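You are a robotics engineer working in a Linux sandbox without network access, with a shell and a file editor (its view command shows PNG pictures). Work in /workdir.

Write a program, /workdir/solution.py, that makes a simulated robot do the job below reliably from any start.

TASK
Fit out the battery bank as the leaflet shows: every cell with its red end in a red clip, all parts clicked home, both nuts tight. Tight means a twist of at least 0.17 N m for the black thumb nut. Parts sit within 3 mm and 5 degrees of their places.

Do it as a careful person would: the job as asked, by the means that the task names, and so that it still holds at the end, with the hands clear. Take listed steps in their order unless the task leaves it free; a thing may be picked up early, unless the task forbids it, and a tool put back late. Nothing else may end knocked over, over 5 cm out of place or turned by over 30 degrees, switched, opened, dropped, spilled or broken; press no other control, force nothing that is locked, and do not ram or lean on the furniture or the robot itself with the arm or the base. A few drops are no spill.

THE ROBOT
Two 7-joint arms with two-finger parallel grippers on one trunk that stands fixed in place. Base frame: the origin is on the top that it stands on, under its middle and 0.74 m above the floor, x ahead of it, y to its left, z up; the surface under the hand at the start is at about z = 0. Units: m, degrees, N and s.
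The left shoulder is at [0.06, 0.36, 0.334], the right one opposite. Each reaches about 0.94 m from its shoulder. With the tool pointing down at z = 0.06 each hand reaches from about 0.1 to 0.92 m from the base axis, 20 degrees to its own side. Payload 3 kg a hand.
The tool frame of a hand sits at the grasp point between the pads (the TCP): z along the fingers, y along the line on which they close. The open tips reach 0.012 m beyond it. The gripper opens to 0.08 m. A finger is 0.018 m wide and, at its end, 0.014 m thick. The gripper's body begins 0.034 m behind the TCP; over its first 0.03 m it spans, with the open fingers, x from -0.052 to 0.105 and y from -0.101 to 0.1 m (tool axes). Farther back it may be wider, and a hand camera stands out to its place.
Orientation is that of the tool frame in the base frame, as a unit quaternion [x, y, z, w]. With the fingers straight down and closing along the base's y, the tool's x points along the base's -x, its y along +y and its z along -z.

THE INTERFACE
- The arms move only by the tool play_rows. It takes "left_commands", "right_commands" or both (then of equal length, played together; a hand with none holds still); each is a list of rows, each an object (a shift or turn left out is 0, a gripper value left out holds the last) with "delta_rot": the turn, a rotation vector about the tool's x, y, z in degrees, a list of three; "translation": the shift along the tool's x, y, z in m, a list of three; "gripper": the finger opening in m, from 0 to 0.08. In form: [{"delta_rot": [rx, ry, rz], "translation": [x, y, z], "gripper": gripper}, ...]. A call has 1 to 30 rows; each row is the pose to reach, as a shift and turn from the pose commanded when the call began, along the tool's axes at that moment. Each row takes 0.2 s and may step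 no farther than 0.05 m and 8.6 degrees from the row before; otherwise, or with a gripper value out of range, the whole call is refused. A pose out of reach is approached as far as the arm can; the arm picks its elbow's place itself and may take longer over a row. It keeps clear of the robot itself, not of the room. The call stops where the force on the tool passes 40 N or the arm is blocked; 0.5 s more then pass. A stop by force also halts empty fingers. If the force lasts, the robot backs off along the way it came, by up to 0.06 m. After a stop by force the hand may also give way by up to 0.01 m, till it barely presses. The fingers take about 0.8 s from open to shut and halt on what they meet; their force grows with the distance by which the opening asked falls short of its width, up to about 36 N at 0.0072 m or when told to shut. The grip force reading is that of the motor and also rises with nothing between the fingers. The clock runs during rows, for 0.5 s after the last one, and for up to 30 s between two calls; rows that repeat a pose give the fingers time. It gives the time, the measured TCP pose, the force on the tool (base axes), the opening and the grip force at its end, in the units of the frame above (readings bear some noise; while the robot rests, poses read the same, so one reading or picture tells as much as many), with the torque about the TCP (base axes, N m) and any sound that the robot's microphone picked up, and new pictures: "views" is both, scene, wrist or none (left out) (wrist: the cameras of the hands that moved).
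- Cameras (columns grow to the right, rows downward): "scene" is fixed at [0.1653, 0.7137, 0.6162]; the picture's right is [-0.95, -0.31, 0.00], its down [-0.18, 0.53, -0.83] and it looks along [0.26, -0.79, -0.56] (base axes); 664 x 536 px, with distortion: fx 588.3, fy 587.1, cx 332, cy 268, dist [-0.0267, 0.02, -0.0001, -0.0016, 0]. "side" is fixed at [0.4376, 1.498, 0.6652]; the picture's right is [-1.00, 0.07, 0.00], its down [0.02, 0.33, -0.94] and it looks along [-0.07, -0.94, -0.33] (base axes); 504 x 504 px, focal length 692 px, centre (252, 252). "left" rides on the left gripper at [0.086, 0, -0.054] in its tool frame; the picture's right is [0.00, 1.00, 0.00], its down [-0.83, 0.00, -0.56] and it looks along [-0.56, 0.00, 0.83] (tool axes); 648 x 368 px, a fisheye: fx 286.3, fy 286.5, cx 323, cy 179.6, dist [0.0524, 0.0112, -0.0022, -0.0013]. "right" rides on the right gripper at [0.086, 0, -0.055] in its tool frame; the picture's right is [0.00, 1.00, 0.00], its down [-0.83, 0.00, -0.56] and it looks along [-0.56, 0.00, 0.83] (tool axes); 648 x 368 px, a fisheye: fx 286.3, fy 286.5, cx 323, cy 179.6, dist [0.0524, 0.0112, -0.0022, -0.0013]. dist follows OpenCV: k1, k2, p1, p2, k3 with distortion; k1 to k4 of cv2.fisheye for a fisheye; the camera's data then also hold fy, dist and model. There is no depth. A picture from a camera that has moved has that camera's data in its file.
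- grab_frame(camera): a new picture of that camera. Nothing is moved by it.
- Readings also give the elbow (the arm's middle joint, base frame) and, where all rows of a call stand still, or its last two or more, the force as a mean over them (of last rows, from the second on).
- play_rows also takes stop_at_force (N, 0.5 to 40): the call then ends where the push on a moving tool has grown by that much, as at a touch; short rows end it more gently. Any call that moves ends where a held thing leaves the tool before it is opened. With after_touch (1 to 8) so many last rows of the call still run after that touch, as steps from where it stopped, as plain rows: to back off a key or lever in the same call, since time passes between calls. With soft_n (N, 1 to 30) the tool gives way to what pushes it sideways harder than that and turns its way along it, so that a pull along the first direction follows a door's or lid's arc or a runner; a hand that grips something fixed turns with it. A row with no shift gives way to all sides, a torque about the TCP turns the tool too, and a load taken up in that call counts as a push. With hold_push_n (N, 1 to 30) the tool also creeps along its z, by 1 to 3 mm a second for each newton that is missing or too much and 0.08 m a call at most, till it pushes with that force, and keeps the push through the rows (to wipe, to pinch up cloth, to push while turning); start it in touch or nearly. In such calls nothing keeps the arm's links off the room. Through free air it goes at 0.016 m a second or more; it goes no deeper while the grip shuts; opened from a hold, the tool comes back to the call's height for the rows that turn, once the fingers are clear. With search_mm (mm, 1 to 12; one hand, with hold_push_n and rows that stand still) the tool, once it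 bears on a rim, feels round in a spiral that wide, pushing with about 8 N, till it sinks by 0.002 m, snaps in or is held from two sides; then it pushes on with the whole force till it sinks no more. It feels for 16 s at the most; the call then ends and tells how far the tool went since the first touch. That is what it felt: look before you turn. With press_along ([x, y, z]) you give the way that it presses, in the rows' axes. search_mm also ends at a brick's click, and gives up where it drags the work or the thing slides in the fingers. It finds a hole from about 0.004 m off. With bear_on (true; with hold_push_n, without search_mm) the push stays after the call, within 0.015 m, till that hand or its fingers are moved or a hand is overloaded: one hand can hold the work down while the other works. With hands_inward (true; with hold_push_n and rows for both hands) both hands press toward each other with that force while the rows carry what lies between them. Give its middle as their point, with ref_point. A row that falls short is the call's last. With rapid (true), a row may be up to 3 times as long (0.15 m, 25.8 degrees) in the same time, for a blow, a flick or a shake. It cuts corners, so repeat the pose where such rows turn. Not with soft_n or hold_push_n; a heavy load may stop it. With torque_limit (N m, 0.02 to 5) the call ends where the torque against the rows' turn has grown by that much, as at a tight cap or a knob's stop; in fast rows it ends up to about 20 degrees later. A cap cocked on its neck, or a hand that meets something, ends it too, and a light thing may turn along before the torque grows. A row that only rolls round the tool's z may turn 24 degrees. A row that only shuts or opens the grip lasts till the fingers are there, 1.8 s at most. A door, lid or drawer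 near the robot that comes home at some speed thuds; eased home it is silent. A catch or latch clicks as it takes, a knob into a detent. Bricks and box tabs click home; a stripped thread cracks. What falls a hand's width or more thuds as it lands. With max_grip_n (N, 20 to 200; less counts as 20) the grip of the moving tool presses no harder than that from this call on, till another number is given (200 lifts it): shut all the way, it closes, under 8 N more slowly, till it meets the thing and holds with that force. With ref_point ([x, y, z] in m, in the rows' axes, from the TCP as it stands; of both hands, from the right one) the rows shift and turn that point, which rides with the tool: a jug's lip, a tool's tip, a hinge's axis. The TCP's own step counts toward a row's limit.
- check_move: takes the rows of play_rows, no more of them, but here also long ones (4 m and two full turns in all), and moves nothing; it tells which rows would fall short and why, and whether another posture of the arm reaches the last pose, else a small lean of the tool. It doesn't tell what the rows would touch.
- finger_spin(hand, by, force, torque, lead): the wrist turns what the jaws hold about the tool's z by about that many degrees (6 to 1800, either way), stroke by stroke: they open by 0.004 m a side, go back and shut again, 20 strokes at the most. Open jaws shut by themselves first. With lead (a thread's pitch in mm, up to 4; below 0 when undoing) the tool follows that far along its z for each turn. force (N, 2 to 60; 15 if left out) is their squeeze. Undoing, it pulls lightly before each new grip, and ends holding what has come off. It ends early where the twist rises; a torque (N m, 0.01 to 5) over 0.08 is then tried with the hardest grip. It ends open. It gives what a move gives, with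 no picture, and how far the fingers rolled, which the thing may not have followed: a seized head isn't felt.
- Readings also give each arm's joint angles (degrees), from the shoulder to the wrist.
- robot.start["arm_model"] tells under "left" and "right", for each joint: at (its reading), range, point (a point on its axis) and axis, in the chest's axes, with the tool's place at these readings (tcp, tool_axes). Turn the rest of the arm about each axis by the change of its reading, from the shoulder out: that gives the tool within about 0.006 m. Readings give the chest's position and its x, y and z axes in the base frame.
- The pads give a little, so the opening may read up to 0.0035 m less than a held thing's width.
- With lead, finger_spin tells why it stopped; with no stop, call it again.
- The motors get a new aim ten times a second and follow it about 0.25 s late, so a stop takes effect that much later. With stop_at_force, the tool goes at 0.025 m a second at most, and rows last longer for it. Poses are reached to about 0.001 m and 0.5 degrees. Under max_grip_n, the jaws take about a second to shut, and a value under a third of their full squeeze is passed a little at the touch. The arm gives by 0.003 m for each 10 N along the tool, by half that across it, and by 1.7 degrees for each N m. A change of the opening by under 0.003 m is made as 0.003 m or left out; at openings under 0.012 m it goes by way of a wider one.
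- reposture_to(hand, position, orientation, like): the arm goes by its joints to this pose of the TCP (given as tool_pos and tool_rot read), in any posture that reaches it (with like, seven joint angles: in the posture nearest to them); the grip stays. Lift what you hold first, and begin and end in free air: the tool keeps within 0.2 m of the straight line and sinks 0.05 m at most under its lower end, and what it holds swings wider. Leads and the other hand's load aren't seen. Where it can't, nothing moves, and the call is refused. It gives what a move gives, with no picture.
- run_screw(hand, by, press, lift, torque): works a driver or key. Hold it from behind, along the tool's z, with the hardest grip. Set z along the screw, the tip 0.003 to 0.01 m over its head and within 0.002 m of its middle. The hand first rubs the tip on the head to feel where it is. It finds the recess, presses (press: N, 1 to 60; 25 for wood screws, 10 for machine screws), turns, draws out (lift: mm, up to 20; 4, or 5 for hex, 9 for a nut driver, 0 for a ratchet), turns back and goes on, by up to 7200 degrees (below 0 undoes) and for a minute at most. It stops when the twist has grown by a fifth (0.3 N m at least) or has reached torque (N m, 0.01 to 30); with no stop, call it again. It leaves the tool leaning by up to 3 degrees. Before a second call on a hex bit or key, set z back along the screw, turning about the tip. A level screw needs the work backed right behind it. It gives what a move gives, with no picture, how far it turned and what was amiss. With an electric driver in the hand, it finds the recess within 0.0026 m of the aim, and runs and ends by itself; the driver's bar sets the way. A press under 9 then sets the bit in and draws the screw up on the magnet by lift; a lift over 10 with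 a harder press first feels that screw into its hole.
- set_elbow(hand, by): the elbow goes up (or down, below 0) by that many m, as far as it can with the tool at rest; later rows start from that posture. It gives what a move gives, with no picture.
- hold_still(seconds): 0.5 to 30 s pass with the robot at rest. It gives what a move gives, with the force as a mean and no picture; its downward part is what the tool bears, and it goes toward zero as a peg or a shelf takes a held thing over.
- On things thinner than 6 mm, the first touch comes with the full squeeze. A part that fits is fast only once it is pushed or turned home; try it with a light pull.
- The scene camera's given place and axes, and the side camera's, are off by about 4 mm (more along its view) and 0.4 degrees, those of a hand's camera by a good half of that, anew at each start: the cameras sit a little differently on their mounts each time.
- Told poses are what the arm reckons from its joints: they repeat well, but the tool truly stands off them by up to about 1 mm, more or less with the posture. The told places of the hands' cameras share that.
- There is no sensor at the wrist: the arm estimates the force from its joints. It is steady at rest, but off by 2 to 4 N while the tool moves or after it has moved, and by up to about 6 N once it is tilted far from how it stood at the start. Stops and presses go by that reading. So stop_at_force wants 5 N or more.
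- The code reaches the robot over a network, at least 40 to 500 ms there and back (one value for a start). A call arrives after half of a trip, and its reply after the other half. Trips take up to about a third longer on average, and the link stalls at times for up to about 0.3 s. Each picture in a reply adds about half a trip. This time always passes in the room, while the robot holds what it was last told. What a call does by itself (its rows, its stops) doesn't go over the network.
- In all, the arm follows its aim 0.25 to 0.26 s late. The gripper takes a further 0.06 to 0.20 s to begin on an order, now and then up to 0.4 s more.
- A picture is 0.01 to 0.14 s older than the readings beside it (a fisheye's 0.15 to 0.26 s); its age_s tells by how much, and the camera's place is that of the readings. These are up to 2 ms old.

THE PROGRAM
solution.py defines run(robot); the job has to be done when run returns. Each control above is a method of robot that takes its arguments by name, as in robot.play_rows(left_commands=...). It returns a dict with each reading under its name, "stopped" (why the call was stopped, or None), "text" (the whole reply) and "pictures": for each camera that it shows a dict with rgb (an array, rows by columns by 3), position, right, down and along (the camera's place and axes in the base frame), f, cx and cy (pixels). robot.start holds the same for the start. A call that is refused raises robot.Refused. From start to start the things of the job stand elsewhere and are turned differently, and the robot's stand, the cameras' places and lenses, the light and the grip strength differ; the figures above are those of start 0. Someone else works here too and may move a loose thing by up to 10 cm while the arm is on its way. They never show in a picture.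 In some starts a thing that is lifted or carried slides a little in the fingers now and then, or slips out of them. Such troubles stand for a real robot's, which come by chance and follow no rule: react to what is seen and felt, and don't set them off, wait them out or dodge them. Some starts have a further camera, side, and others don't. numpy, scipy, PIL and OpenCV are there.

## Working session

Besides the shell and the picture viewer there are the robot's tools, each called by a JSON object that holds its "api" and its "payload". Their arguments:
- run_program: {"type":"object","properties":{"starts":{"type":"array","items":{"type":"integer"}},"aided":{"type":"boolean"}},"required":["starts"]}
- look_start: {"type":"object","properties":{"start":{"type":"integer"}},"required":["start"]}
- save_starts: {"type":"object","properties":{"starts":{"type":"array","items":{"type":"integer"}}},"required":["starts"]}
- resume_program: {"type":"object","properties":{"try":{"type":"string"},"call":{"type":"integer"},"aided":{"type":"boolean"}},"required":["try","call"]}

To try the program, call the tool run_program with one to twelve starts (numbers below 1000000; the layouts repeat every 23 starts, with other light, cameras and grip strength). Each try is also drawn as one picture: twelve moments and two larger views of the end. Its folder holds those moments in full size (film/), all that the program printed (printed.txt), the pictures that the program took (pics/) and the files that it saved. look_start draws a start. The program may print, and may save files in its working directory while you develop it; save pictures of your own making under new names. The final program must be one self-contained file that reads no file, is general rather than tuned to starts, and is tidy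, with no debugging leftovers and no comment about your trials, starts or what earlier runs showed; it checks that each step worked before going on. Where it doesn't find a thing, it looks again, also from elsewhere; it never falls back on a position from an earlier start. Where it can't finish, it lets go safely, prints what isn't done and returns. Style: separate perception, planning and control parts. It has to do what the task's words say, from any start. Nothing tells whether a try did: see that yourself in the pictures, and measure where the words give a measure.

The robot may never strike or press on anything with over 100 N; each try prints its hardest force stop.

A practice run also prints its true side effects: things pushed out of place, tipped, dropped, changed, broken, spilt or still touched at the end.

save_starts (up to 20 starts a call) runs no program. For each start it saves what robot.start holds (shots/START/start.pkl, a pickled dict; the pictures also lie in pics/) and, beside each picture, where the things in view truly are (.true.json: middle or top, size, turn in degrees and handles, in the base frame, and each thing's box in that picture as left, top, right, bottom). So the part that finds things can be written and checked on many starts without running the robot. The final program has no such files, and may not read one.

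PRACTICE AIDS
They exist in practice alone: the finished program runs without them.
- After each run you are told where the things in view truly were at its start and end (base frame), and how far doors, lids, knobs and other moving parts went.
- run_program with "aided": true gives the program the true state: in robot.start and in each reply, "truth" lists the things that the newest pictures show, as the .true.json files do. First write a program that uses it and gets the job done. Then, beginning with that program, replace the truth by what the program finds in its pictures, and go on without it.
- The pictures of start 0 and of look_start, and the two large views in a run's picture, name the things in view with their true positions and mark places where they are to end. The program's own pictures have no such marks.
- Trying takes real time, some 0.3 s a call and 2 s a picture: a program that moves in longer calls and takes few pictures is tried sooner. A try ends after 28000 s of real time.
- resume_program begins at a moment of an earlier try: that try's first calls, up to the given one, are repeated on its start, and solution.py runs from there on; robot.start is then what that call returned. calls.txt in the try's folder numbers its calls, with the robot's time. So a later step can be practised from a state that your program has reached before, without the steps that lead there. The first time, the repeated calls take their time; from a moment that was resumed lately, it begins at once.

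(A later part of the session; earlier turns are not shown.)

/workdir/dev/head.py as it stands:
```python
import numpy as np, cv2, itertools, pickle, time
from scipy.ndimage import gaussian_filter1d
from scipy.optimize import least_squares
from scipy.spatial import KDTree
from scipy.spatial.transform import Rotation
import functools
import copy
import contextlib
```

```bash
cd /workdir; ls; wc -l src/*.py dev/probe.py dev/head.py
```

```text
dev
log.txt
pics
runs
shots
solution.py
src
start0
view
    63 src/10_geometry.py
   132 src/20_shapes.py
   105 src/22_parts.py
   144 src/30_camera.py
    70 src/31_colour.py
   145 src/32_fit.py
   152 src/34_board.py
   184 src/36_poses.py
   179 src/38_bench.py
   118 src/40_kinematics.py
   152 src/42_clearance.py
    93 src/44_routes.py
    62 src/46_grasps.py
   238 src/48_plans.py
    96 src/48_tips.py
    53 src/49_viewpoints.py
   100 src/50_control.py
    73 src/52_crew.py
   121 src/54_finding.py
   135 src/56_handling.py
   139 src/58_fitting.py
    20 src/60_job.py
   101 dev/probe.py
     8 dev/head.py
  2683 total
```

```bash
cd /workdir; cat src/10_geometry.py src/20_shapes.py src/22_parts.py
```

```text
# ======================================================================================
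# Geometry
# ======================================================================================

MM = 0.001
EX, EY, EZ = np.eye(3)


def unit(v):
    v = np.asarray(v, float)
    return v / (np.linalg.norm(v, axis=-1, keepdims=True) + 1e-12)


def frame(position=(0, 0, 0), rotation=None):
    """A rigid transform as a 4 x 4 matrix."""
    T = np.eye(4)
    T[:3, 3] = position
    if rotation is not None:
        T[:3, :3] = rotation
    return T


def shift(x=0.0, y=0.0, z=0.0):
    return frame((x, y, z))


def turn(axis, degrees):
    return twist(np.r_[0, 0, 0, unit(axis) * np.radians(degrees)])


def twist(v):
    """The transform of a shift v[:3] and a rotation vector v[3:]."""
    return frame(v[:3], cv2.Rodrigues(np.asarray(v[3:6], float))[0])


def untwist(T):
    return np.r_[T[:3, 3], Rotation.from_matrix(T[:3, :3]).as_rotvec()]


def inv(T):
    return frame(-T[:3, 3] @ T[:3, :3], T[:3, :3].T)


def apply(T, points):
    return np.asarray(points, float) @ T[:3, :3].T + T[:3, 3]


def moved(T, offset):
    """T shifted along the axes of the frame that it is given in."""
    return frame(T[:3, 3] + offset, T[:3, :3])


def aimed(position, z, y):
    """The frame with the z axis given and its y axis as near to y as can be."""
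    z = unit(z)
    x = unit(np.cross(y, z))
    return frame(position, np.c_[x, np.cross(z, x), z])


def gap(A, B):
    """The distance (m) and the angle (degrees) between two frames."""
    d = untwist(inv(A) @ B)
    return np.linalg.norm(d[:3]), np.degrees(np.linalg.norm(d[3:]))
# ======================================================================================
# Shapes
# ======================================================================================

class Solid:
    """A convex prism (sizes in mm): a ring of corners drawn out along one axis, its edges rounded off."""

    def __init__(self, ring, centre, length, axis, tag, rounding=0.0, colour=None):
        n = len(ring)
        self.tag, self.rounding, self.smooth, self.colour = tag, rounding * MM, n > 4, colour
        half = length / 2 - rounding
        order = np.roll([0, 1, 2], axis - 2)
        self.corners = (np.r_[np.c_[ring, np.full(n, -half)], np.c_[ring, np.full(n, half)]][:, order]
                        + centre) * MM
        sides = unit(np.roll(ring, -1, 0) - ring) @ np.array([[0, -1], [1, 0]])
        self.normals = np.r_[np.c_[sides, np.zeros(n)], [-EZ, EZ]][:, order]
        self.offsets = (self.corners @ self.normals.T).max(0) + self.rounding
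        # Each edge: its two corners, then the face on its left and on its right as seen from outside.
        self.edges = np.array([row for i in range(n) for row in (
            (i, (i + 1) % n, i, n), (i, i + n, (i - 1) % n, i), (i + n, (i + 1) % n + n, n + 1, i))])
        self.low = self.corners.min(0) - self.rounding
        self.high = self.corners.max(0) + self.rounding
        self.slack = (self.high - self.low) * 0.04 * self.smooth * (np.arange(3) != axis)
        self.middle, self.size = (self.low + self.high) / 2, self.high - self.low

    def skin(self, spacing):
        """Points spread over the surface: rows of point, normal and area (mm2)."""
        rows = []
        for face, normal in enumerate(self.normals):
            edges = self.edges[(self.edges[:, 2:] == face).any(1)]
            corners = self.corners[np.unique(edges[:, :2])]
            across = unit(self.corners[edges[0, 1]] - self.corners[edges[0, 0]])
            axes = np.array([across, np.cross(normal, across)])
            size = np.ptp(corners @ axes.T, axis=0) + 2 * self.rounding * (not self.smooth)
            counts = np.maximum(np.round(size / spacing), 1)
            grid = np.stack(np.meshgrid(*[(np.arange(n) + 0.5) / n - 0.5 for n in counts]), -1).reshape(-1, 2)
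            points = corners.mean(0) + normal * self.rounding + grid * size @ axes
            points = points[(points @ self.normals.T - self.offsets).max(1) < 1e-5]
            rows += [np.r_[point, normal, np.prod(size / counts) / MM ** 2] for point in points]
        return np.array(rows)


def block(centre, size, tag="body", rounding=0.0, colour=None):
    x, y = np.array(size[:2]) / 2 - rounding
    return Solid(np.array([(x, y), (-x, y), (-x, -y), (x, -y)]), centre, size[2], 2, tag, rounding, colour)


def rod(centre, diameter, length, axis=2, tag="body", sides=24, rounding=0.0, colour=None):
    a = np.linspace(0, 2 * np.pi, sides, endpoint=False)
    radius = (diameter / 2 - rounding) * 2 / (1 + np.cos(np.pi / sides))
    return Solid(np.c_[np.cos(a), np.sin(a)] * radius, centre, length, axis, tag, rounding, colour)


class Shape:
    """Solids that make up one rigid thing, with sample points along their edges."""

    def __init__(self, solids, spacing=1.5):
        self.solids = list(solids)
        self.normals = np.concatenate([s.normals for s in self.solids])
        self.offsets = np.concatenate([s.offsets for s in self.solids])
        self.first = np.cumsum([0] + [len(s.normals) for s in self.solids[:-1]])
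        self.corners = np.concatenate([s.corners for s in self.solids])
        self.padding = np.concatenate([np.full(len(s.corners), s.rounding) for s in self.solids])
        rows = []
        for index, s in enumerate(self.solids):
            for a, b, left, right in s.edges:
                span = s.corners[b] - s.corners[a]
                length = np.linalg.norm(span)
                sharp = s.normals[left] @ s.normals[right] < 0.5
                if s.tag == "clear" or (length < 1.2 * MM and not s.smooth):
                    continue
                count = max(1, int(round(length / (spacing * MM))))
                rows += [np.r_[s.corners[a] + span * (k + 0.5) / count, span / length, s.normals[left],
                               s.normals[right], s.rounding, sharp, index] for k in range(count)]
        rows = np.array(rows)
        self.points, self.tangents, self.left, self.right = (rows[:, k:k + 3] for k in (0, 3, 6, 9))
        self.rounding, self.sharp, self.owner = rows[:, 12], rows[:, 13] > 0, rows[:, 14].astype(int)
        self.tags = np.array([s.tag for s in self.solids])[self.owner]

    def hides(self, points, eye):
        """For each point and solid: whether the solid lies between the point and the eye."""
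        near = points @ self.normals.T - self.offsets
        far = self.normals @ eye - self.offsets
        cross = near / (near - far + 1e-15)
        enter = np.where(near > 0, np.where(far > 0, 2.0, cross), 0.0)
        leave = np.where((near <= 0) & (far > 0), cross, 1.0)
        return np.maximum.reduceat(enter, self.first, 1) < np.minimum.reduceat(leave, self.first, 1)

    def visible_edges(self, eye):
        """Edge samples in sight of an eye (shape frame): index, point, outward normal, is-outline."""
        sight = eye - self.points
        left, right = (self.left * sight).sum(1) > 0, (self.right * sight).sum(1) > 0
        outline = left != right
        index = np.flatnonzero(outline | (left & right & self.sharp))
        sight, outline = unit(sight[index]), outline[index]
        outward = unit(np.cross(self.tangents[index], sight))
        between = unit(self.left[index] + self.right[index])
        outward[(outward * between).sum(1) < 0] *= -1
        points = self.points[index] + self.rounding[index, None] * np.where(outline[:, None], outward, between)
        hidden = self.hides(points + sight * 0.4 * MM, eye)
        hidden[np.arange(len(index)), self.owner[index]] = False
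        free = ~hidden.any(1)
        return index[free], points[free], outward[free], outline[free]

    def skin(self):
        """Points over the outer surface: point, normal, area and the number of their solid."""
        rows = [np.c_[skin, np.full(len(skin), index)] for index, s in enumerate(self.solids) if s.tag != "clear"
                for skin in [s.skin((2.5 if s.size.min() > 8 * MM else 1.6) * MM)]]
        rows = np.concatenate(rows)
        inside = np.maximum.reduceat((rows[:, :3] + 1e-5 * rows[:, 3:6]) @ self.normals.T - self.offsets, self.first, 1) < 0
        rows = rows[~inside.any(1)]
        return rows[:, :3], rows[:, 3:6], rows[:, 6], rows[:, 7].astype(int)

    def lowest(self, pose):
        """The height of the lowest point at this pose."""
        return (apply(pose, self.corners)[:, 2] - self.padding).min()

    def boxes(self, pose, tags=None):
        """Boxes that stand for the solids at this pose."""
        return [box(pose, s.low + s.slack, s.high - s.slack) for s in self.solids
                if (s.tag in tags if tags else s.tag != "print")]


def box(pose, low, high):
    """An oriented box as a 5 x 3 array: its three axes, its centre and its half sizes."""
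    low, high = np.asarray(low, float), np.asarray(high, float)
    return np.r_[pose[:3, :3].T, [apply(pose, (low + high) / 2)], [(high - low) / 2]]


def box_mm(pose, x, y, z):
    return box(pose, *(np.array([x, y, z]).T * MM))
# ======================================================================================
# The things of the job (mm). A part's frame is upright when the part is in its place; the
# board's frame lies on the bench under the middle of the six cells, with the fuses toward -x.
# ======================================================================================

class Kind:
    """A kind of part: its shape, its colour and the turns that leave it the same.

    Each pinch is a closing axis with the middle and size of the box whose two faces the pads may touch.
    The sketch is a few plain solids about the part's middle that stand for it in a first search.
    """

    def __init__(self, name, solids, colour, pinches=None, twins=(np.eye(4),), sketch=None):
        self.name, self.colour, self.twins = name, colour, np.array(twins)
        self.shape = Shape(solids)
        bodies = [s for s in solids if s.tag == "body"]
        self.pinches = pinches or [(axis, s.middle / MM, s.size / MM) for s in bodies for axis in (0, 1)]
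        self.middle = (np.min([s.low for s in bodies], 0) + np.max([s.high for s in bodies], 0)) / 2
        self.sketch = sketch or [block((0, 0, 0), bodies[0].size / MM)]
        self.size = np.ptp(np.concatenate([s.corners for s in self.sketch]), axis=0)
        self.radius = np.linalg.norm(self.shape.corners - self.middle, axis=1).max()
        self.pinned = any(s.tag == "pin" for s in solids)
        self.looks = 3 if self.pinned else 1


def turns_about(axis, count):
    return [turn(axis, 360 * k / count) for k in range(count)]


def pins(*rows):
    return [block((x, y, -5), (a, b, 10), "pin", colour="metal") for x, y, a, b in rows]


def prints(height, *rows, colour="other"):
    return [block((x, y, height), (a, b, 0.1), "print", colour=colour) for x, y, a, b in rows]


def socket(size, *holes):
    return Shape([block((0, 0, -6), (*size, 12), "socket"), *prints(0, *holes)], spacing=1)


def fuse(colour):
    return Kind(colour + " fuse", [block((0, 0, 11), (29, 9, 22), rounding=0.5),
                                   *pins((-8.5, 0, 8.3, 1.5), (8.5, 0, 8.3, 1.5))],
                colour, twins=turns_about(EZ, 2))


def relay(colour):
    return Kind(colour + " relay", [block((0, 0, 13), (28, 28, 26), rounding=0.5),
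                                    *pins((4, -8, 6.4, 1.4), (4, 8, 6.4, 1.4), (-8, 0, 1.4, 6.4)),
                                    *prints(26, (-8.5, 0, 5.3, 23))],
                colour)


CELL = Kind("cell", [rod((0, 7.75, 0), 21.2, 54, 1, rounding=0.9), rod((0, -27, 0), 21.2, 15.5, 1, rounding=0.9, colour="red")],
            "teal", [(0, (0, 0, 0), (21.2, 66, 2)), (1, (0, 0, 0), (13, 69.5, 13))], turns_about(EY, 24),
            [rod((0, 7.75, 0), 21.2, 54, 1, sides=8), rod((0, -27, 0), 21.2, 15.5, 1, sides=8, colour="red")])
COVER = Kind("cover", [block((0, 0, 12.5), (12.6, 59.5, 19), rounding=1.8), block((0, 0, 1.5), (104, 212, 3), "clear")],
             "orange", [(0, (0, 0, 12.5), (12.6, 18, 19)), (1, (0, 0, 12.5), (12.6, 59.5, 19))], turns_about(EZ, 2))
NUT = Kind("nut", [rod((0, 0, 10.5), 23.6, 11), rod((0, 0, 2.5), 11, 5, tag="hub"), rod((0, 0, 16), 9.9, 0.1, tag="print", colour="other")],
           "black", [(0, (0, 0, 10.5), (23.6, 2, 11)), (2, (0, 0, 8), (11, 11, 16))], turns_about(EZ, 12),
           [rod((0, 0, 0), 23.6, 11, sides=8)])
METER = Kind("volt meter", [block((0, 0, 9), (26, 48, 18), rounding=0.8), *pins((4, -11, 4, 12), (-4, 11, 4, 4)),
                            *prints(18, (2.9, 0, 14.2, 40.4), colour="white")], "white")
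CHARGER = Kind("charging module", [block((0, 0, 10), (26, 40, 20), rounding=0.8), *pins((4, 9, 4, 12), (-4, -9, 4, 4)),
                                   *prints(20, (3.9, -9.3, 7.8, 14.8), (3.9, 9.3, 7.8, 14.8))], "green")
LINK = Kind("isolator link", [block((0, 0, 6), (30, 16, 12), rounding=1), block((0, 0, 21), (26, 12, 18), rounding=3),
                              *pins((-8, 0, 4, 4), (8, 0, 4, 4))],
            "red", twins=turns_about(EZ, 2), sketch=[block((0, 0, 0), (28, 14, 29.5))])

SOCKET_TOP = 26.5
FUSE_SOCKET = socket((37.5, 18), (-8.5, 0, 11.5, 5.2), (8.5, 0, 11.5, 5.2))
RELAY_SOCKET = socket((34, 34), (4, -8, 10, 5), (4, 8, 10, 5), (-8, 0, 5, 10))
# Plug-in parts in the leaflet's order, each with its socket's middle and shape.
SOCKETS = {relay("black"): ((32, -137.8), RELAY_SOCKET), relay("purple"): ((32, -186.6), RELAY_SOCKET),
           METER: ((-26, -162), socket((30, 54), (4, -11, 7.5, 16), (-4, 11, 7.7, 7.7))),
           CHARGER: ((-86, -162), socket((30, 46), (4, 9, 7.5, 15.5), (-4, -9, 7.5, 7.5))),
           fuse("yellow"): ((-86, 80), FUSE_SOCKET), fuse("green"): ((-86, 50), FUSE_SOCKET),
           fuse("orange"): ((-86, 20), FUSE_SOCKET), fuse("blue"): ((-86, -10), FUSE_SOCKET),
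           LINK: ((-86, -64), socket((37.5, 24), (-8, 0, 7.5, 7.5), (8, 0, 7.5, 7.5)))}
CELL_PLACES = [(x, y) for y in (-40, 40) for x in (0, -36, 36)]
STUDS = [(0, -94), (0, 94)]
# All steps in the leaflet's order: kind and place.
STEPS = ([(CELL, (x, y, 29)) for x, y in CELL_PLACES] + [(COVER, (0, 0, 48))]
         + [(NUT, (x, y, 51)) for x, y in STUDS] + [(kind, (x, y, SOCKET_TOP)) for kind, ((x, y), _) in SOCKETS.items()])

BOARD_TOP = 15.0
BOARD = Shape([block((-30, -53.5, BOARD_TOP / 2), (188, 330, BOARD_TOP), "plate")]
              + [block((x, y, SOCKET_TOP - 6), shape.solids[0].size / MM, "socket") for (x, y), shape in SOCKETS.values()]
              + [block((0, y + side * 24.5, 25), (101, 6, 19), "clip") for y in (-40, 40) for side in (-1, 1)]
              + [block((0, y + side * 37.5, 28), (82, 4, 24), "clip") for y in (-40, 40) for side in (-1, 1)]
              + [rod((x, y, 32), 13, 32, tag="post", sides=12) for x, y in STUDS]
              + [rod((x, y, 57), 6, 18, tag="post", sides=12) for x, y in STUDS], spacing=4)
# The white marks between the clips: x, y, and whether the mark is a plus.
MARKS = [(x, y, plus) for x in (-36, 0, 36) for y, plus in ((51, False), (29, True), (-29, False), (-51, True))]

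# The fittings beside the board, and the zones round it that the arms stay out of.
FITTINGS = Shape([block((14.5, 192.5, 3.5), (241, 95, 7), "rack"), block((17.5, -318.5, 8.5), (255, 133, 17), "stand")]
                 + [block((14.5, 193 + side * 24, 13), (225, 6, 12), "pegs") for side in (-1, 1)], spacing=4)
WORK_AREA = ((-370, 390), (-582, 295))
TALLEST_PART = 36
KEEP_OUT = [((402, 900), (-900, 1500), (0, 1500)), ((-700, 900), (-900, -590), (0, 1500)),
            ((-130, 410), (300, 1500), (0, 110)), ((230, 410), (355, 1500), (0, 310)), ((-900, -375), (-600, 1500), (-20, 1))]
# The leaflet's frame lies at the middle of its foot, with x toward its back.
LEAFLET_WIDTH, LEAFLET_HEIGHT, LEAFLET_LEAN = 425, 308, 20
```

```bash
cd /workdir; cat src/36_poses.py src/38_bench.py
```

```text
# ======================================================================================
# Perception: how a part lies
# ======================================================================================

CUBE_TURNS = np.array([frame(rotation=R) for R in Rotation.create_group("O").as_matrix()])
# How far the colours that the shade takes away can be trusted on upright faces.
SIDES = {"white": 0.25, "black": 0.6, "metal": 0.3}
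# How far a part may lie from where it was grasped, in the tool's axes (m and radians).
HELD_SPREAD = np.array([0.002, 0.0012, 0.002, 0.006, 0.06, 0.006])
# How far off its reckoned place a camera may be (m).
SLACK = 0.0006


def sketch_merit(kind, views, spot):
    """A function of many frames at the part's middle: the area (mm2) of its colours that it covers, less that of others."""
    layers = []
    for view, solid in itertools.product(views, kind.sketch):
        distance, colour = np.linalg.norm(view.eye - spot), solid.colour or kind.colour
        image = evidence(view, colour) * telling(view, colour, distance - 0.008)
        scale = np.float32((distance / view.focal[0] / MM) ** 2 / len(views))
        layers.append((view, np.cumsum(image, 1) * scale, solid, SIDES.get(colour, 1.0)))
    return lambda frames: sum(covered(view, sums, solid, frames, sides) for view, sums, solid, sides in layers)


def colour_fit(view, kind, pose):
    """The area (mm2) of the part that this view shows in the right colours less that in others, and the area in sight."""
    points, normals, areas, owners = kind.shape.skin
    eye = apply(inv(pose), view.eye)
    facing = (unit(eye - points) * normals).sum(1)
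    chosen = np.flatnonzero(facing > 0.1)
    chosen = chosen[~kind.shape.hides(points[chosen] + normals[chosen] * 2e-5, eye).any(1)]
    pixels = view.project(apply(pose, points[chosen]))
    depth, tone = view.backdrop()
    column, row = np.clip(pixels, 0, [view.width - 1, view.height - 1]).round().astype(int).T
    free = view.inside(pixels) & (depth[row, column] > np.linalg.norm(points[chosen] - eye, axis=1) - 0.004)
    weights, upward = (areas * facing)[chosen] * free, normals[chosen] @ pose[2, :3]
    total = 0.0
    for index, solid in enumerate(kind.shape.solids):
        own, colour = owners[chosen] == index, solid.colour or kind.colour
        if own.any():
            trust = np.clip(SIDES.get(colour, 1) + 1.5 * upward[own], SIDES.get(colour, 1), 1)
            votes = (-view.sample(pixels[own], evidence(view, kind.colour)) if colour == "other"
                     else view.sample(pixels[own], evidence(view, colour)))
            alike = tone[row[own], column[own]] >= (GREY if colour in SIDES else MOTLEY)
            total += weights[own] @ np.where(votes > 0, votes * ~alike, votes * trust)
    return total, weights.sum()


def likelihood(kind, views, pose):
    """How well a pose explains the pictures, in mm2 of colour or their worth in edges."""
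    return (sum(colour_fit(view, kind, pose)[0] for view in views) + 3 * support(views, kind.shape, pose).sum()) / len(views)


def lookalikes(kind, pose):
    """The poses at which the part's body fills the same room, one for each way that its pins and print may lie."""
    found = []
    for T in CUBE_TURNS:
        T = frame(kind.middle) @ T @ frame(-kind.middle)
        if (np.abs(np.abs(T[:3, :3]) @ kind.size - kind.size).max() < 0.003
                and not any(np.abs(other @ kind.twins - T).max((1, 2)).min() < 1e-6 for other in found)):
            found.append(T)
    return pose @ np.array(found)


def turned_apart(kind, a, b):
    """The degrees between two poses of a part, less any turn that leaves it the same."""
    traces = np.einsum("nij,ij->n", (a @ kind.twins)[:, :3, :3], b[:3, :3])
    return np.degrees(np.arccos(np.clip((traces.max() - 1) / 2, -1, 1)))


def on_bench(kind, pose, spread=0.0005):
    """A prior for refine: a part that comes near the bench rests on it."""
    grounded = kind.shape.lowest(pose) < 0.003
    return lambda other: np.array([kind.shape.lowest(other) / spread * grounded])


def polished(kind, views, pose):
    """The pose of a part on the bench, with due regard for the cameras' small errors."""
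    return refine(views, kind.shape, pose, (3, 2, 1.5, 1.5), on_bench(kind, pose, 0.0002), slacks=[SLACK] * len(views))[0]


def rough_poses(kind, views, spot, random, count):
    """Where the part's body may be near a spot: the best pose with each of its axes upright, and leaning ones."""
    merit = sketch_merit(kind, views, spot)
    corners = np.concatenate([solid.corners for solid in kind.sketch])

    def plausible(frames):
        lowest = (frames[:, 2, :3] @ corners.T).min(1) + frames[:, 2, 3]
        return merit(frames) - 6e4 * np.maximum(-lowest, 0) - 2e3 * np.maximum(lowest - 0.011, 0)

    poses = []
    for axis in range(4):
        frames = np.array([turn(EZ, yaw) for yaw in random.uniform(0, 360, count)])
        if axis < 3:
            frames = frames @ random.choice(CUBE_TURNS[np.abs(CUBE_TURNS[:, 2, axis]) > 0.5], count)
        else:
            frames[:, :3, :3] = Rotation.random(count, random).as_matrix()
        frames[:, :2, 3] = spot[:2] + random.normal(size=(count, 2)) * 0.005
        frames[:, 2, 3] = random.choice([0, 0, 0.01, 0.017], count) - (frames[:, 2, :3] @ corners.T).min(1)
        frames = frames[np.argsort(-plausible(frames))[:count // 25]]
        frames, merits = climb(plausible, frames, random, 12, 0.004, 18, EZ if axis < 3 else None)
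        poses.append((merits[0], frames[0]))
    pivot = frame(kind.sketch[0].middle)
    frames = np.array([pose @ flip for _, pose in poses for flip in (np.eye(4), pivot @ turn(EZ, 180) @ inv(pivot))[:len(kind.sketch)]])
    frames, merits = climb(plausible, frames, random, 14, 0.003, 12)
    poses += list(zip(merits, frames))[:2]
    best = max(value for value, _ in poses)
    return [pose @ frame(-kind.middle) for value, pose in poses if value >= best - 0.35 * abs(best)]


def fit_part(kind, views, spot, random, thorough=True):
    """Poses of a part that lies near a spot, with their likelihoods, best first."""
    def ranked(poses):
        heights = np.array([kind.shape.lowest(pose) / MM for pose in poses])
        values = ([likelihood(kind, views, pose) for pose in poses]
                  - 40 * np.maximum(-1.5 - heights, 0) - 12 * np.clip(heights - 2, 0, 5))
        return [(values[k], poses[k]) for k in np.argsort(-values)]

    def settled(pose):
        return refine(views, kind.shape, pose, (4, 3, 2, 1.5, 1.5), on_bench(kind, pose))[0]

    bodies = []
    for pose in rough_poses(kind, views, spot, random, 150 if thorough else 75):
        if thorough and kind is not LINK:
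            pose = refine(views, kind.shape, pose, (4, 3, 2), tags=["body"])[0]
        if all(turned_apart(kind, other, pose) > 7 for body in bodies for other in body):
            bodies.append(lookalikes(kind, pose))
    poses = np.concatenate(bodies)
    heights = np.array([kind.shape.lowest(pose) for pose in poses])
    found = ranked(poses[heights >= min(heights.max(), -0.006)])
    if thorough:
        found = ranked([settled(pose) for _, pose in found[:7]])
        for _ in range(2):
            middle = frame(kind.middle)
            jolts = [middle @ twist(jolt) @ inv(middle) for jolt in random.normal(size=(4, 6)) * ([0.0012] * 3 + [0.08] * 3)]
            found = sorted(found + ranked([settled(found[0][1] @ jolt) for jolt in jolts]), key=lambda fit: -fit[0])
    return found


def about_tool(tool, grasp, spread):
    """A prior: the part lies within this spread (x, y, z, then turns, in the tool's axes) of how it was grasped."""
    back = inv(tool)
    return lambda pose: untwist(back @ pose @ grasp) / spread


def agreement(view, shape, pose):
    """How well a picture bears out a shape's edges at this pose, from -1 to 1."""
    votes = support([view], shape, pose)
    return votes.sum() / (len(votes) + 10)


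def fit_held(kind, view, tool, grasp, random):
    """The pose of a part that may have slid and turned between the pads, and the picture's agreement with it."""
    prior = about_tool(tool, grasp, HELD_SPREAD)

    def settled(pose):
        pose = refine([view], kind.shape, pose, (5, 4, 3, 2, 1.5, 1.5), prior, slacks=[0.0002])[0]
        colour = colour_fit(view, kind, pose)[0] * (kind.colour in HUES)
        return support([view], kind.shape, pose).sum() + colour / 6 - 2 * np.minimum(prior(pose) ** 2, 9).sum(), pose

    best = settled(tool @ inv(grasp))
    for count, scale in enumerate((1, 1, 0.5, 3, 3, 2, 2, 1, 0.5)):
        if count == 3 and agreement(view, kind.shape, best[1]) > 0.55:
            break
        jolts = random.normal(size=(5, 6)) * HELD_SPREAD * scale
        best = max([best] + [settled(tool @ twist(jolt) @ inv(tool) @ best[1]) for jolt in jolts], key=lambda fit: fit[0])
    return best[1], agreement(view, kind.shape, best[1])


def fit_shifted(view, shape, pose, spread):
    """The pose of a shape that is turned as thought, but may be shifted by this spread (m, base axes)."""
    def prior(other):
        return np.r_[(other - pose)[:3, 3] / spread, untwist(inv(pose) @ other)[3:] / 0.004]
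    return refine([view], shape, pose, (4, 3, 2, 1.5, 1.5), prior, slacks=[1e-5])[0]


def socket_shift(view, shape, place, hiding):
    """How far off its reckoned place a picture shows a socket, past some boxes; nothing if it doesn't show it."""
    view = copy.copy(view)
    view.boxes = np.array(hiding + view.hands)
    seen = fit_shifted(view, shape, place, np.array([0.001, 0.001, 0.0005]))
    return (seen - place)[:3, 3] * [1, 1, 0] * (agreement(view, shape, seen) > 0.15)


# ======================================================================================
# Perception: what is where on the bench
# ======================================================================================

class Thing:
    """One part, loose or in its place. Its lead is how much likelier its pose is than any quite different one."""

    def __init__(self, kind, pose, credence=1.0, lead=0.0, inspected=False):
        self.kind, self.pose, self.credence, self.lead, self.inspected = kind, pose, credence, lead, inspected

    @property
    def spot(self):
        return apply(self.pose, self.kind.middle)

    def boxes(self, tags=None):
        return self.kind.shape.boxes(self.pose, tags)


def credence(kind, views, pose):
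    """How surely the pictures show such a part there: about 1 where they do, 0 or less where they don't."""
    return likelihood(kind, views, pose) / (np.mean([colour_fit(view, kind, pose)[1] for view in views]) + 100)


def shows(view, thing):
    """False if this picture would have to show the thing about where it is thought to be, and doesn't."""
    pose = refine([view], thing.kind.shape, thing.pose, (6, 4, 3), near_pose(thing.pose, [0.003] * 3 + [0.1] * 3))[0]
    fit, area = colour_fit(view, thing.kind, pose)
    return area < 200 or fit > 0 or credence(thing.kind, [view], pose) > 0.1


class Bench:
    """The board, the leaflet and the parts, with a map of the colours that the pictures showed round the board."""

    GRID = 0.003
    HEIGHT = 0.012
    KEPT_VIEWS = 16

    def __init__(self, board, robot_feet):
        self.board, self.leaflet, self.feet = board, None, list(robot_feet)
        self.loose, self.seated, self.views, self.changes = [], [], [], []
        self.random = np.random.default_rng(2)
        xs, ys = (np.arange(low, high, self.GRID / MM) * MM for low, high in WORK_AREA)
        self.grid = apply(board, np.stack(np.broadcast_arrays(xs[:, None], ys[None, :], self.HEIGHT), -1))
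        self.map = {kind.colour: np.zeros(self.grid.shape[:2], np.float32) for kind, _ in STEPS}
        self.known = {colour: np.zeros_like(plan) for colour, plan in self.map.items()}
        self.interest = np.ones(self.grid.shape[:2])

    def scenery(self):
        """The boxes of all that is known and not loose, and their tones."""
        groups = [(BOARD.boxes(self.board, ["plate", "socket", "post"]), GREY), (FITTINGS.boxes(self.board), WOODEN),
                  (BOARD.boxes(self.board, ["clip"]), MOTLEY),
                  (surroundings(self.board, self.leaflet)[:-1 if self.leaflet is None else None], MOTLEY),
                  (self.feet, GREY), ([b for thing in self.seated for b in thing.boxes(["body"])], MOTLEY)]
        return [b for boxes, _ in groups for b in boxes], [tone for boxes, tone in groups for _ in boxes]

    def obstacles(self, without=None):
        """The boxes that hands have to keep clear of."""
        return (BOARD.boxes(self.board) + FITTINGS.boxes(self.board) + surroundings(self.board, self.leaflet)
                + [b for thing in self.loose + self.seated if thing is not without for b in thing.boxes()])

    def furnish(self, view):
        """Tells a view which known things are before it."""
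        boxes, tones = self.scenery()
        view.boxes, view.tones = np.array(boxes + view.hands), np.array(tones + [GREY] * len(view.hands))
        view.cache.pop(("backdrop",), None)

    def spot_leaflet(self, views):
        self.leaflet = None
        for view in views:
            self.furnish(view)
        self.leaflet = find_leaflet(views, self.board, self.random)

    def take_in(self, view):
        """Lays a picture over the map; the nearer and steeper its look, the more it counts."""
        self.furnish(view)
        sight = view.eye - self.grid
        distance = np.linalg.norm(sight, axis=-1).astype(np.float32)
        pixels = view.project(self.grid).astype(np.float32)
        worth = np.minimum((0.25 / distance) ** 2 * (sight[..., 2] / distance) ** 2, 1) * view.inside(pixels)
        depth, tone = (cv2.remap(image, pixels, None, cv2.INTER_NEAREST) for image in view.backdrop())
        for colour, plan in self.map.items():
            weight = worth * (depth > distance - 0.012) * (tone < (MOTLEY if colour in HUES else GREY))
            shown = np.maximum(cv2.remap(evidence(view, colour), pixels, None, cv2.INTER_LINEAR), 0 if colour in HUES else -0.5)
            plan += (shown - plan) * weight / (weight + self.known[colour] + 1e-6)
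            self.known[colour] = np.minimum(self.known[colour] + weight, 1.2)
        view.number = self.views[-1].number + 1 if self.views else 0
        self.views = self.views[1 - self.KEPT_VIEWS:] + [view]
        for older in self.views[:-4]:
            older.cache = {key: kept for key, kept in older.cache.items() if key[0] == "backdrop"}

    def around(self, spot, radius):
        return np.linalg.norm(self.grid[..., :2] - spot[:2], axis=-1) < radius

    def forget(self, spot, radius):
        """Things may have changed round a spot: the pictures so far no longer tell of it."""
        self.changes.append((self.views[-1].number, spot, radius))
        for colour in self.map:
            self.known[colour][self.around(spot, radius)] = 0
        self.interest[self.around(spot, radius)] = 1

    def views_of(self, spot, count=3):
        """The best pictures of a spot since things last changed there."""
        since = max((number for number, centre, radius in self.changes if np.linalg.norm((centre - spot)[:2]) < radius), default=-1)
        ring = spot + np.array([(0, 0, 0), (1, 1, 0), (1, -1, 0), (-1, 1, 0), (-1, -1, 0)]) * 0.012 + EZ * 0.008
        rated = [(view.sees(ring).mean() ** 2 * unit(view.eye - spot)[2] / np.linalg.norm(view.eye - spot), view)
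                 for view in self.views if view.number > since]
        rated.sort(key=lambda pair: -pair[0])
        return [view for worth, view in rated[:count] if worth > 0.25 * rated[0][0]]

    def identify(self, colour, spot, views, thorough):
        """The likeliest part of this colour at a spot, or None."""
        placed_kinds = [thing.kind for thing in self.seated]
        kinds = {kind for kind, _ in STEPS
                 if kind.colour == colour and placed_kinds.count(kind) < sum(k is kind for k, _ in STEPS)}
        fits = [(*fit, kind) for kind in sorted(kinds, key=lambda kind: kind.name) if views
                for fit in fit_part(kind, views, spot, self.random, thorough)]
        if not fits:
            return None
        best, pose, kind = max(fits, key=lambda fit: fit[0])
        rivals = [value for value, other, k in fits if k is not kind or turned_apart(kind, pose, other) > 20]
        thing = Thing(kind, pose, credence(kind, views, pose), best - max(rivals + [0]), thorough)
        if thorough:
            thing.pose = polished(kind, views, pose)
        return thing if thing.credence > 0.2 else None

    def review(self, thing, views):
        """Puts right what is known of a thing's neighbours, from close pictures of it."""
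        own = np.array([thing.boxes()])
        for other in [other for other in self.loose if other is not thing]:
            seen = [view for view in views if view.sees(other.spot[None] + EZ * 0.008)[0]]
            if seen and least_gaps(own, np.array(other.boxes()), 0.05)[0] < 0.035:
                if other.inspected and shows(seen[-1], other):
                    continue
                self.loose.remove(other)
                other = self.identify(other.kind.colour, other.spot, seen, True)
                if other and not self.clashes(other):
                    self.loose.append(other)
        self.take_stock(region=self.around(thing.spot, thing.kind.radius + 0.06))

    def clashes(self, thing):
        """The known loose things that a new one would lie inside."""
        own = np.array([thing.boxes(["body"])])
        return [other for other in self.loose if least_gaps(own, np.array(other.boxes(["body"])), 0.0)[0] < -0.004]

    def take_stock(self, colours=None, region=True):
        """Adds the parts that the map shows and no known thing accounts for."""
        for colour in colours or self.map:
            plan = np.maximum(self.map[colour], 0) * np.minimum(self.known[colour] / 0.05, 1) * region
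            for thing in self.loose:
                if colour in (thing.kind.colour, *(s.colour for s in thing.kind.sketch)):
                    plan[self.footprint(thing)] = 0
            for _ in range(10):
                blurred = cv2.GaussianBlur(plan.astype(np.float32), (0, 0), 0.005 / self.GRID)
                if blurred.max() < 0.22:
                    break
                spot = self.grid[np.unravel_index(blurred.argmax(), blurred.shape)]
                thing = self.identify(colour, spot, self.views_of(spot), False)
                plan[self.around(spot, 0.016)] = 0
                if thing and not self.clashes(thing):
                    self.loose.append(thing)
                    plan[self.footprint(thing)] = 0

    def footprint(self, thing):
        near = self.around(thing.spot, 0.06)
        near[near] = point_gaps(self.grid[near], np.array(thing.boxes(["body"]))).min(1) < 0.009
        return near

    def least_known(self, colour):
        """The middle of the patch that most wants another look, and how much it does (0 to 1)."""
        boxes, tones = self.scenery()
        coarse = self.grid[::3, ::3]
        open_ground = point_gaps(coarse, np.array(boxes)[np.array(tones) > WOODEN]).min(-1) > 0.004
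        want = np.maximum(1 - self.known[colour] / 0.5, 0)[::3, ::3] * self.interest[::3, ::3] * open_ground
        want = cv2.GaussianBlur(want, (0, 0), 0.05 / (3 * self.GRID), borderType=cv2.BORDER_CONSTANT) * open_ground
        spot = coarse[np.unravel_index(want.argmax(), want.shape)]
        self.interest[self.around(spot, 0.09)] *= 0.4
        return spot, want.max()
```

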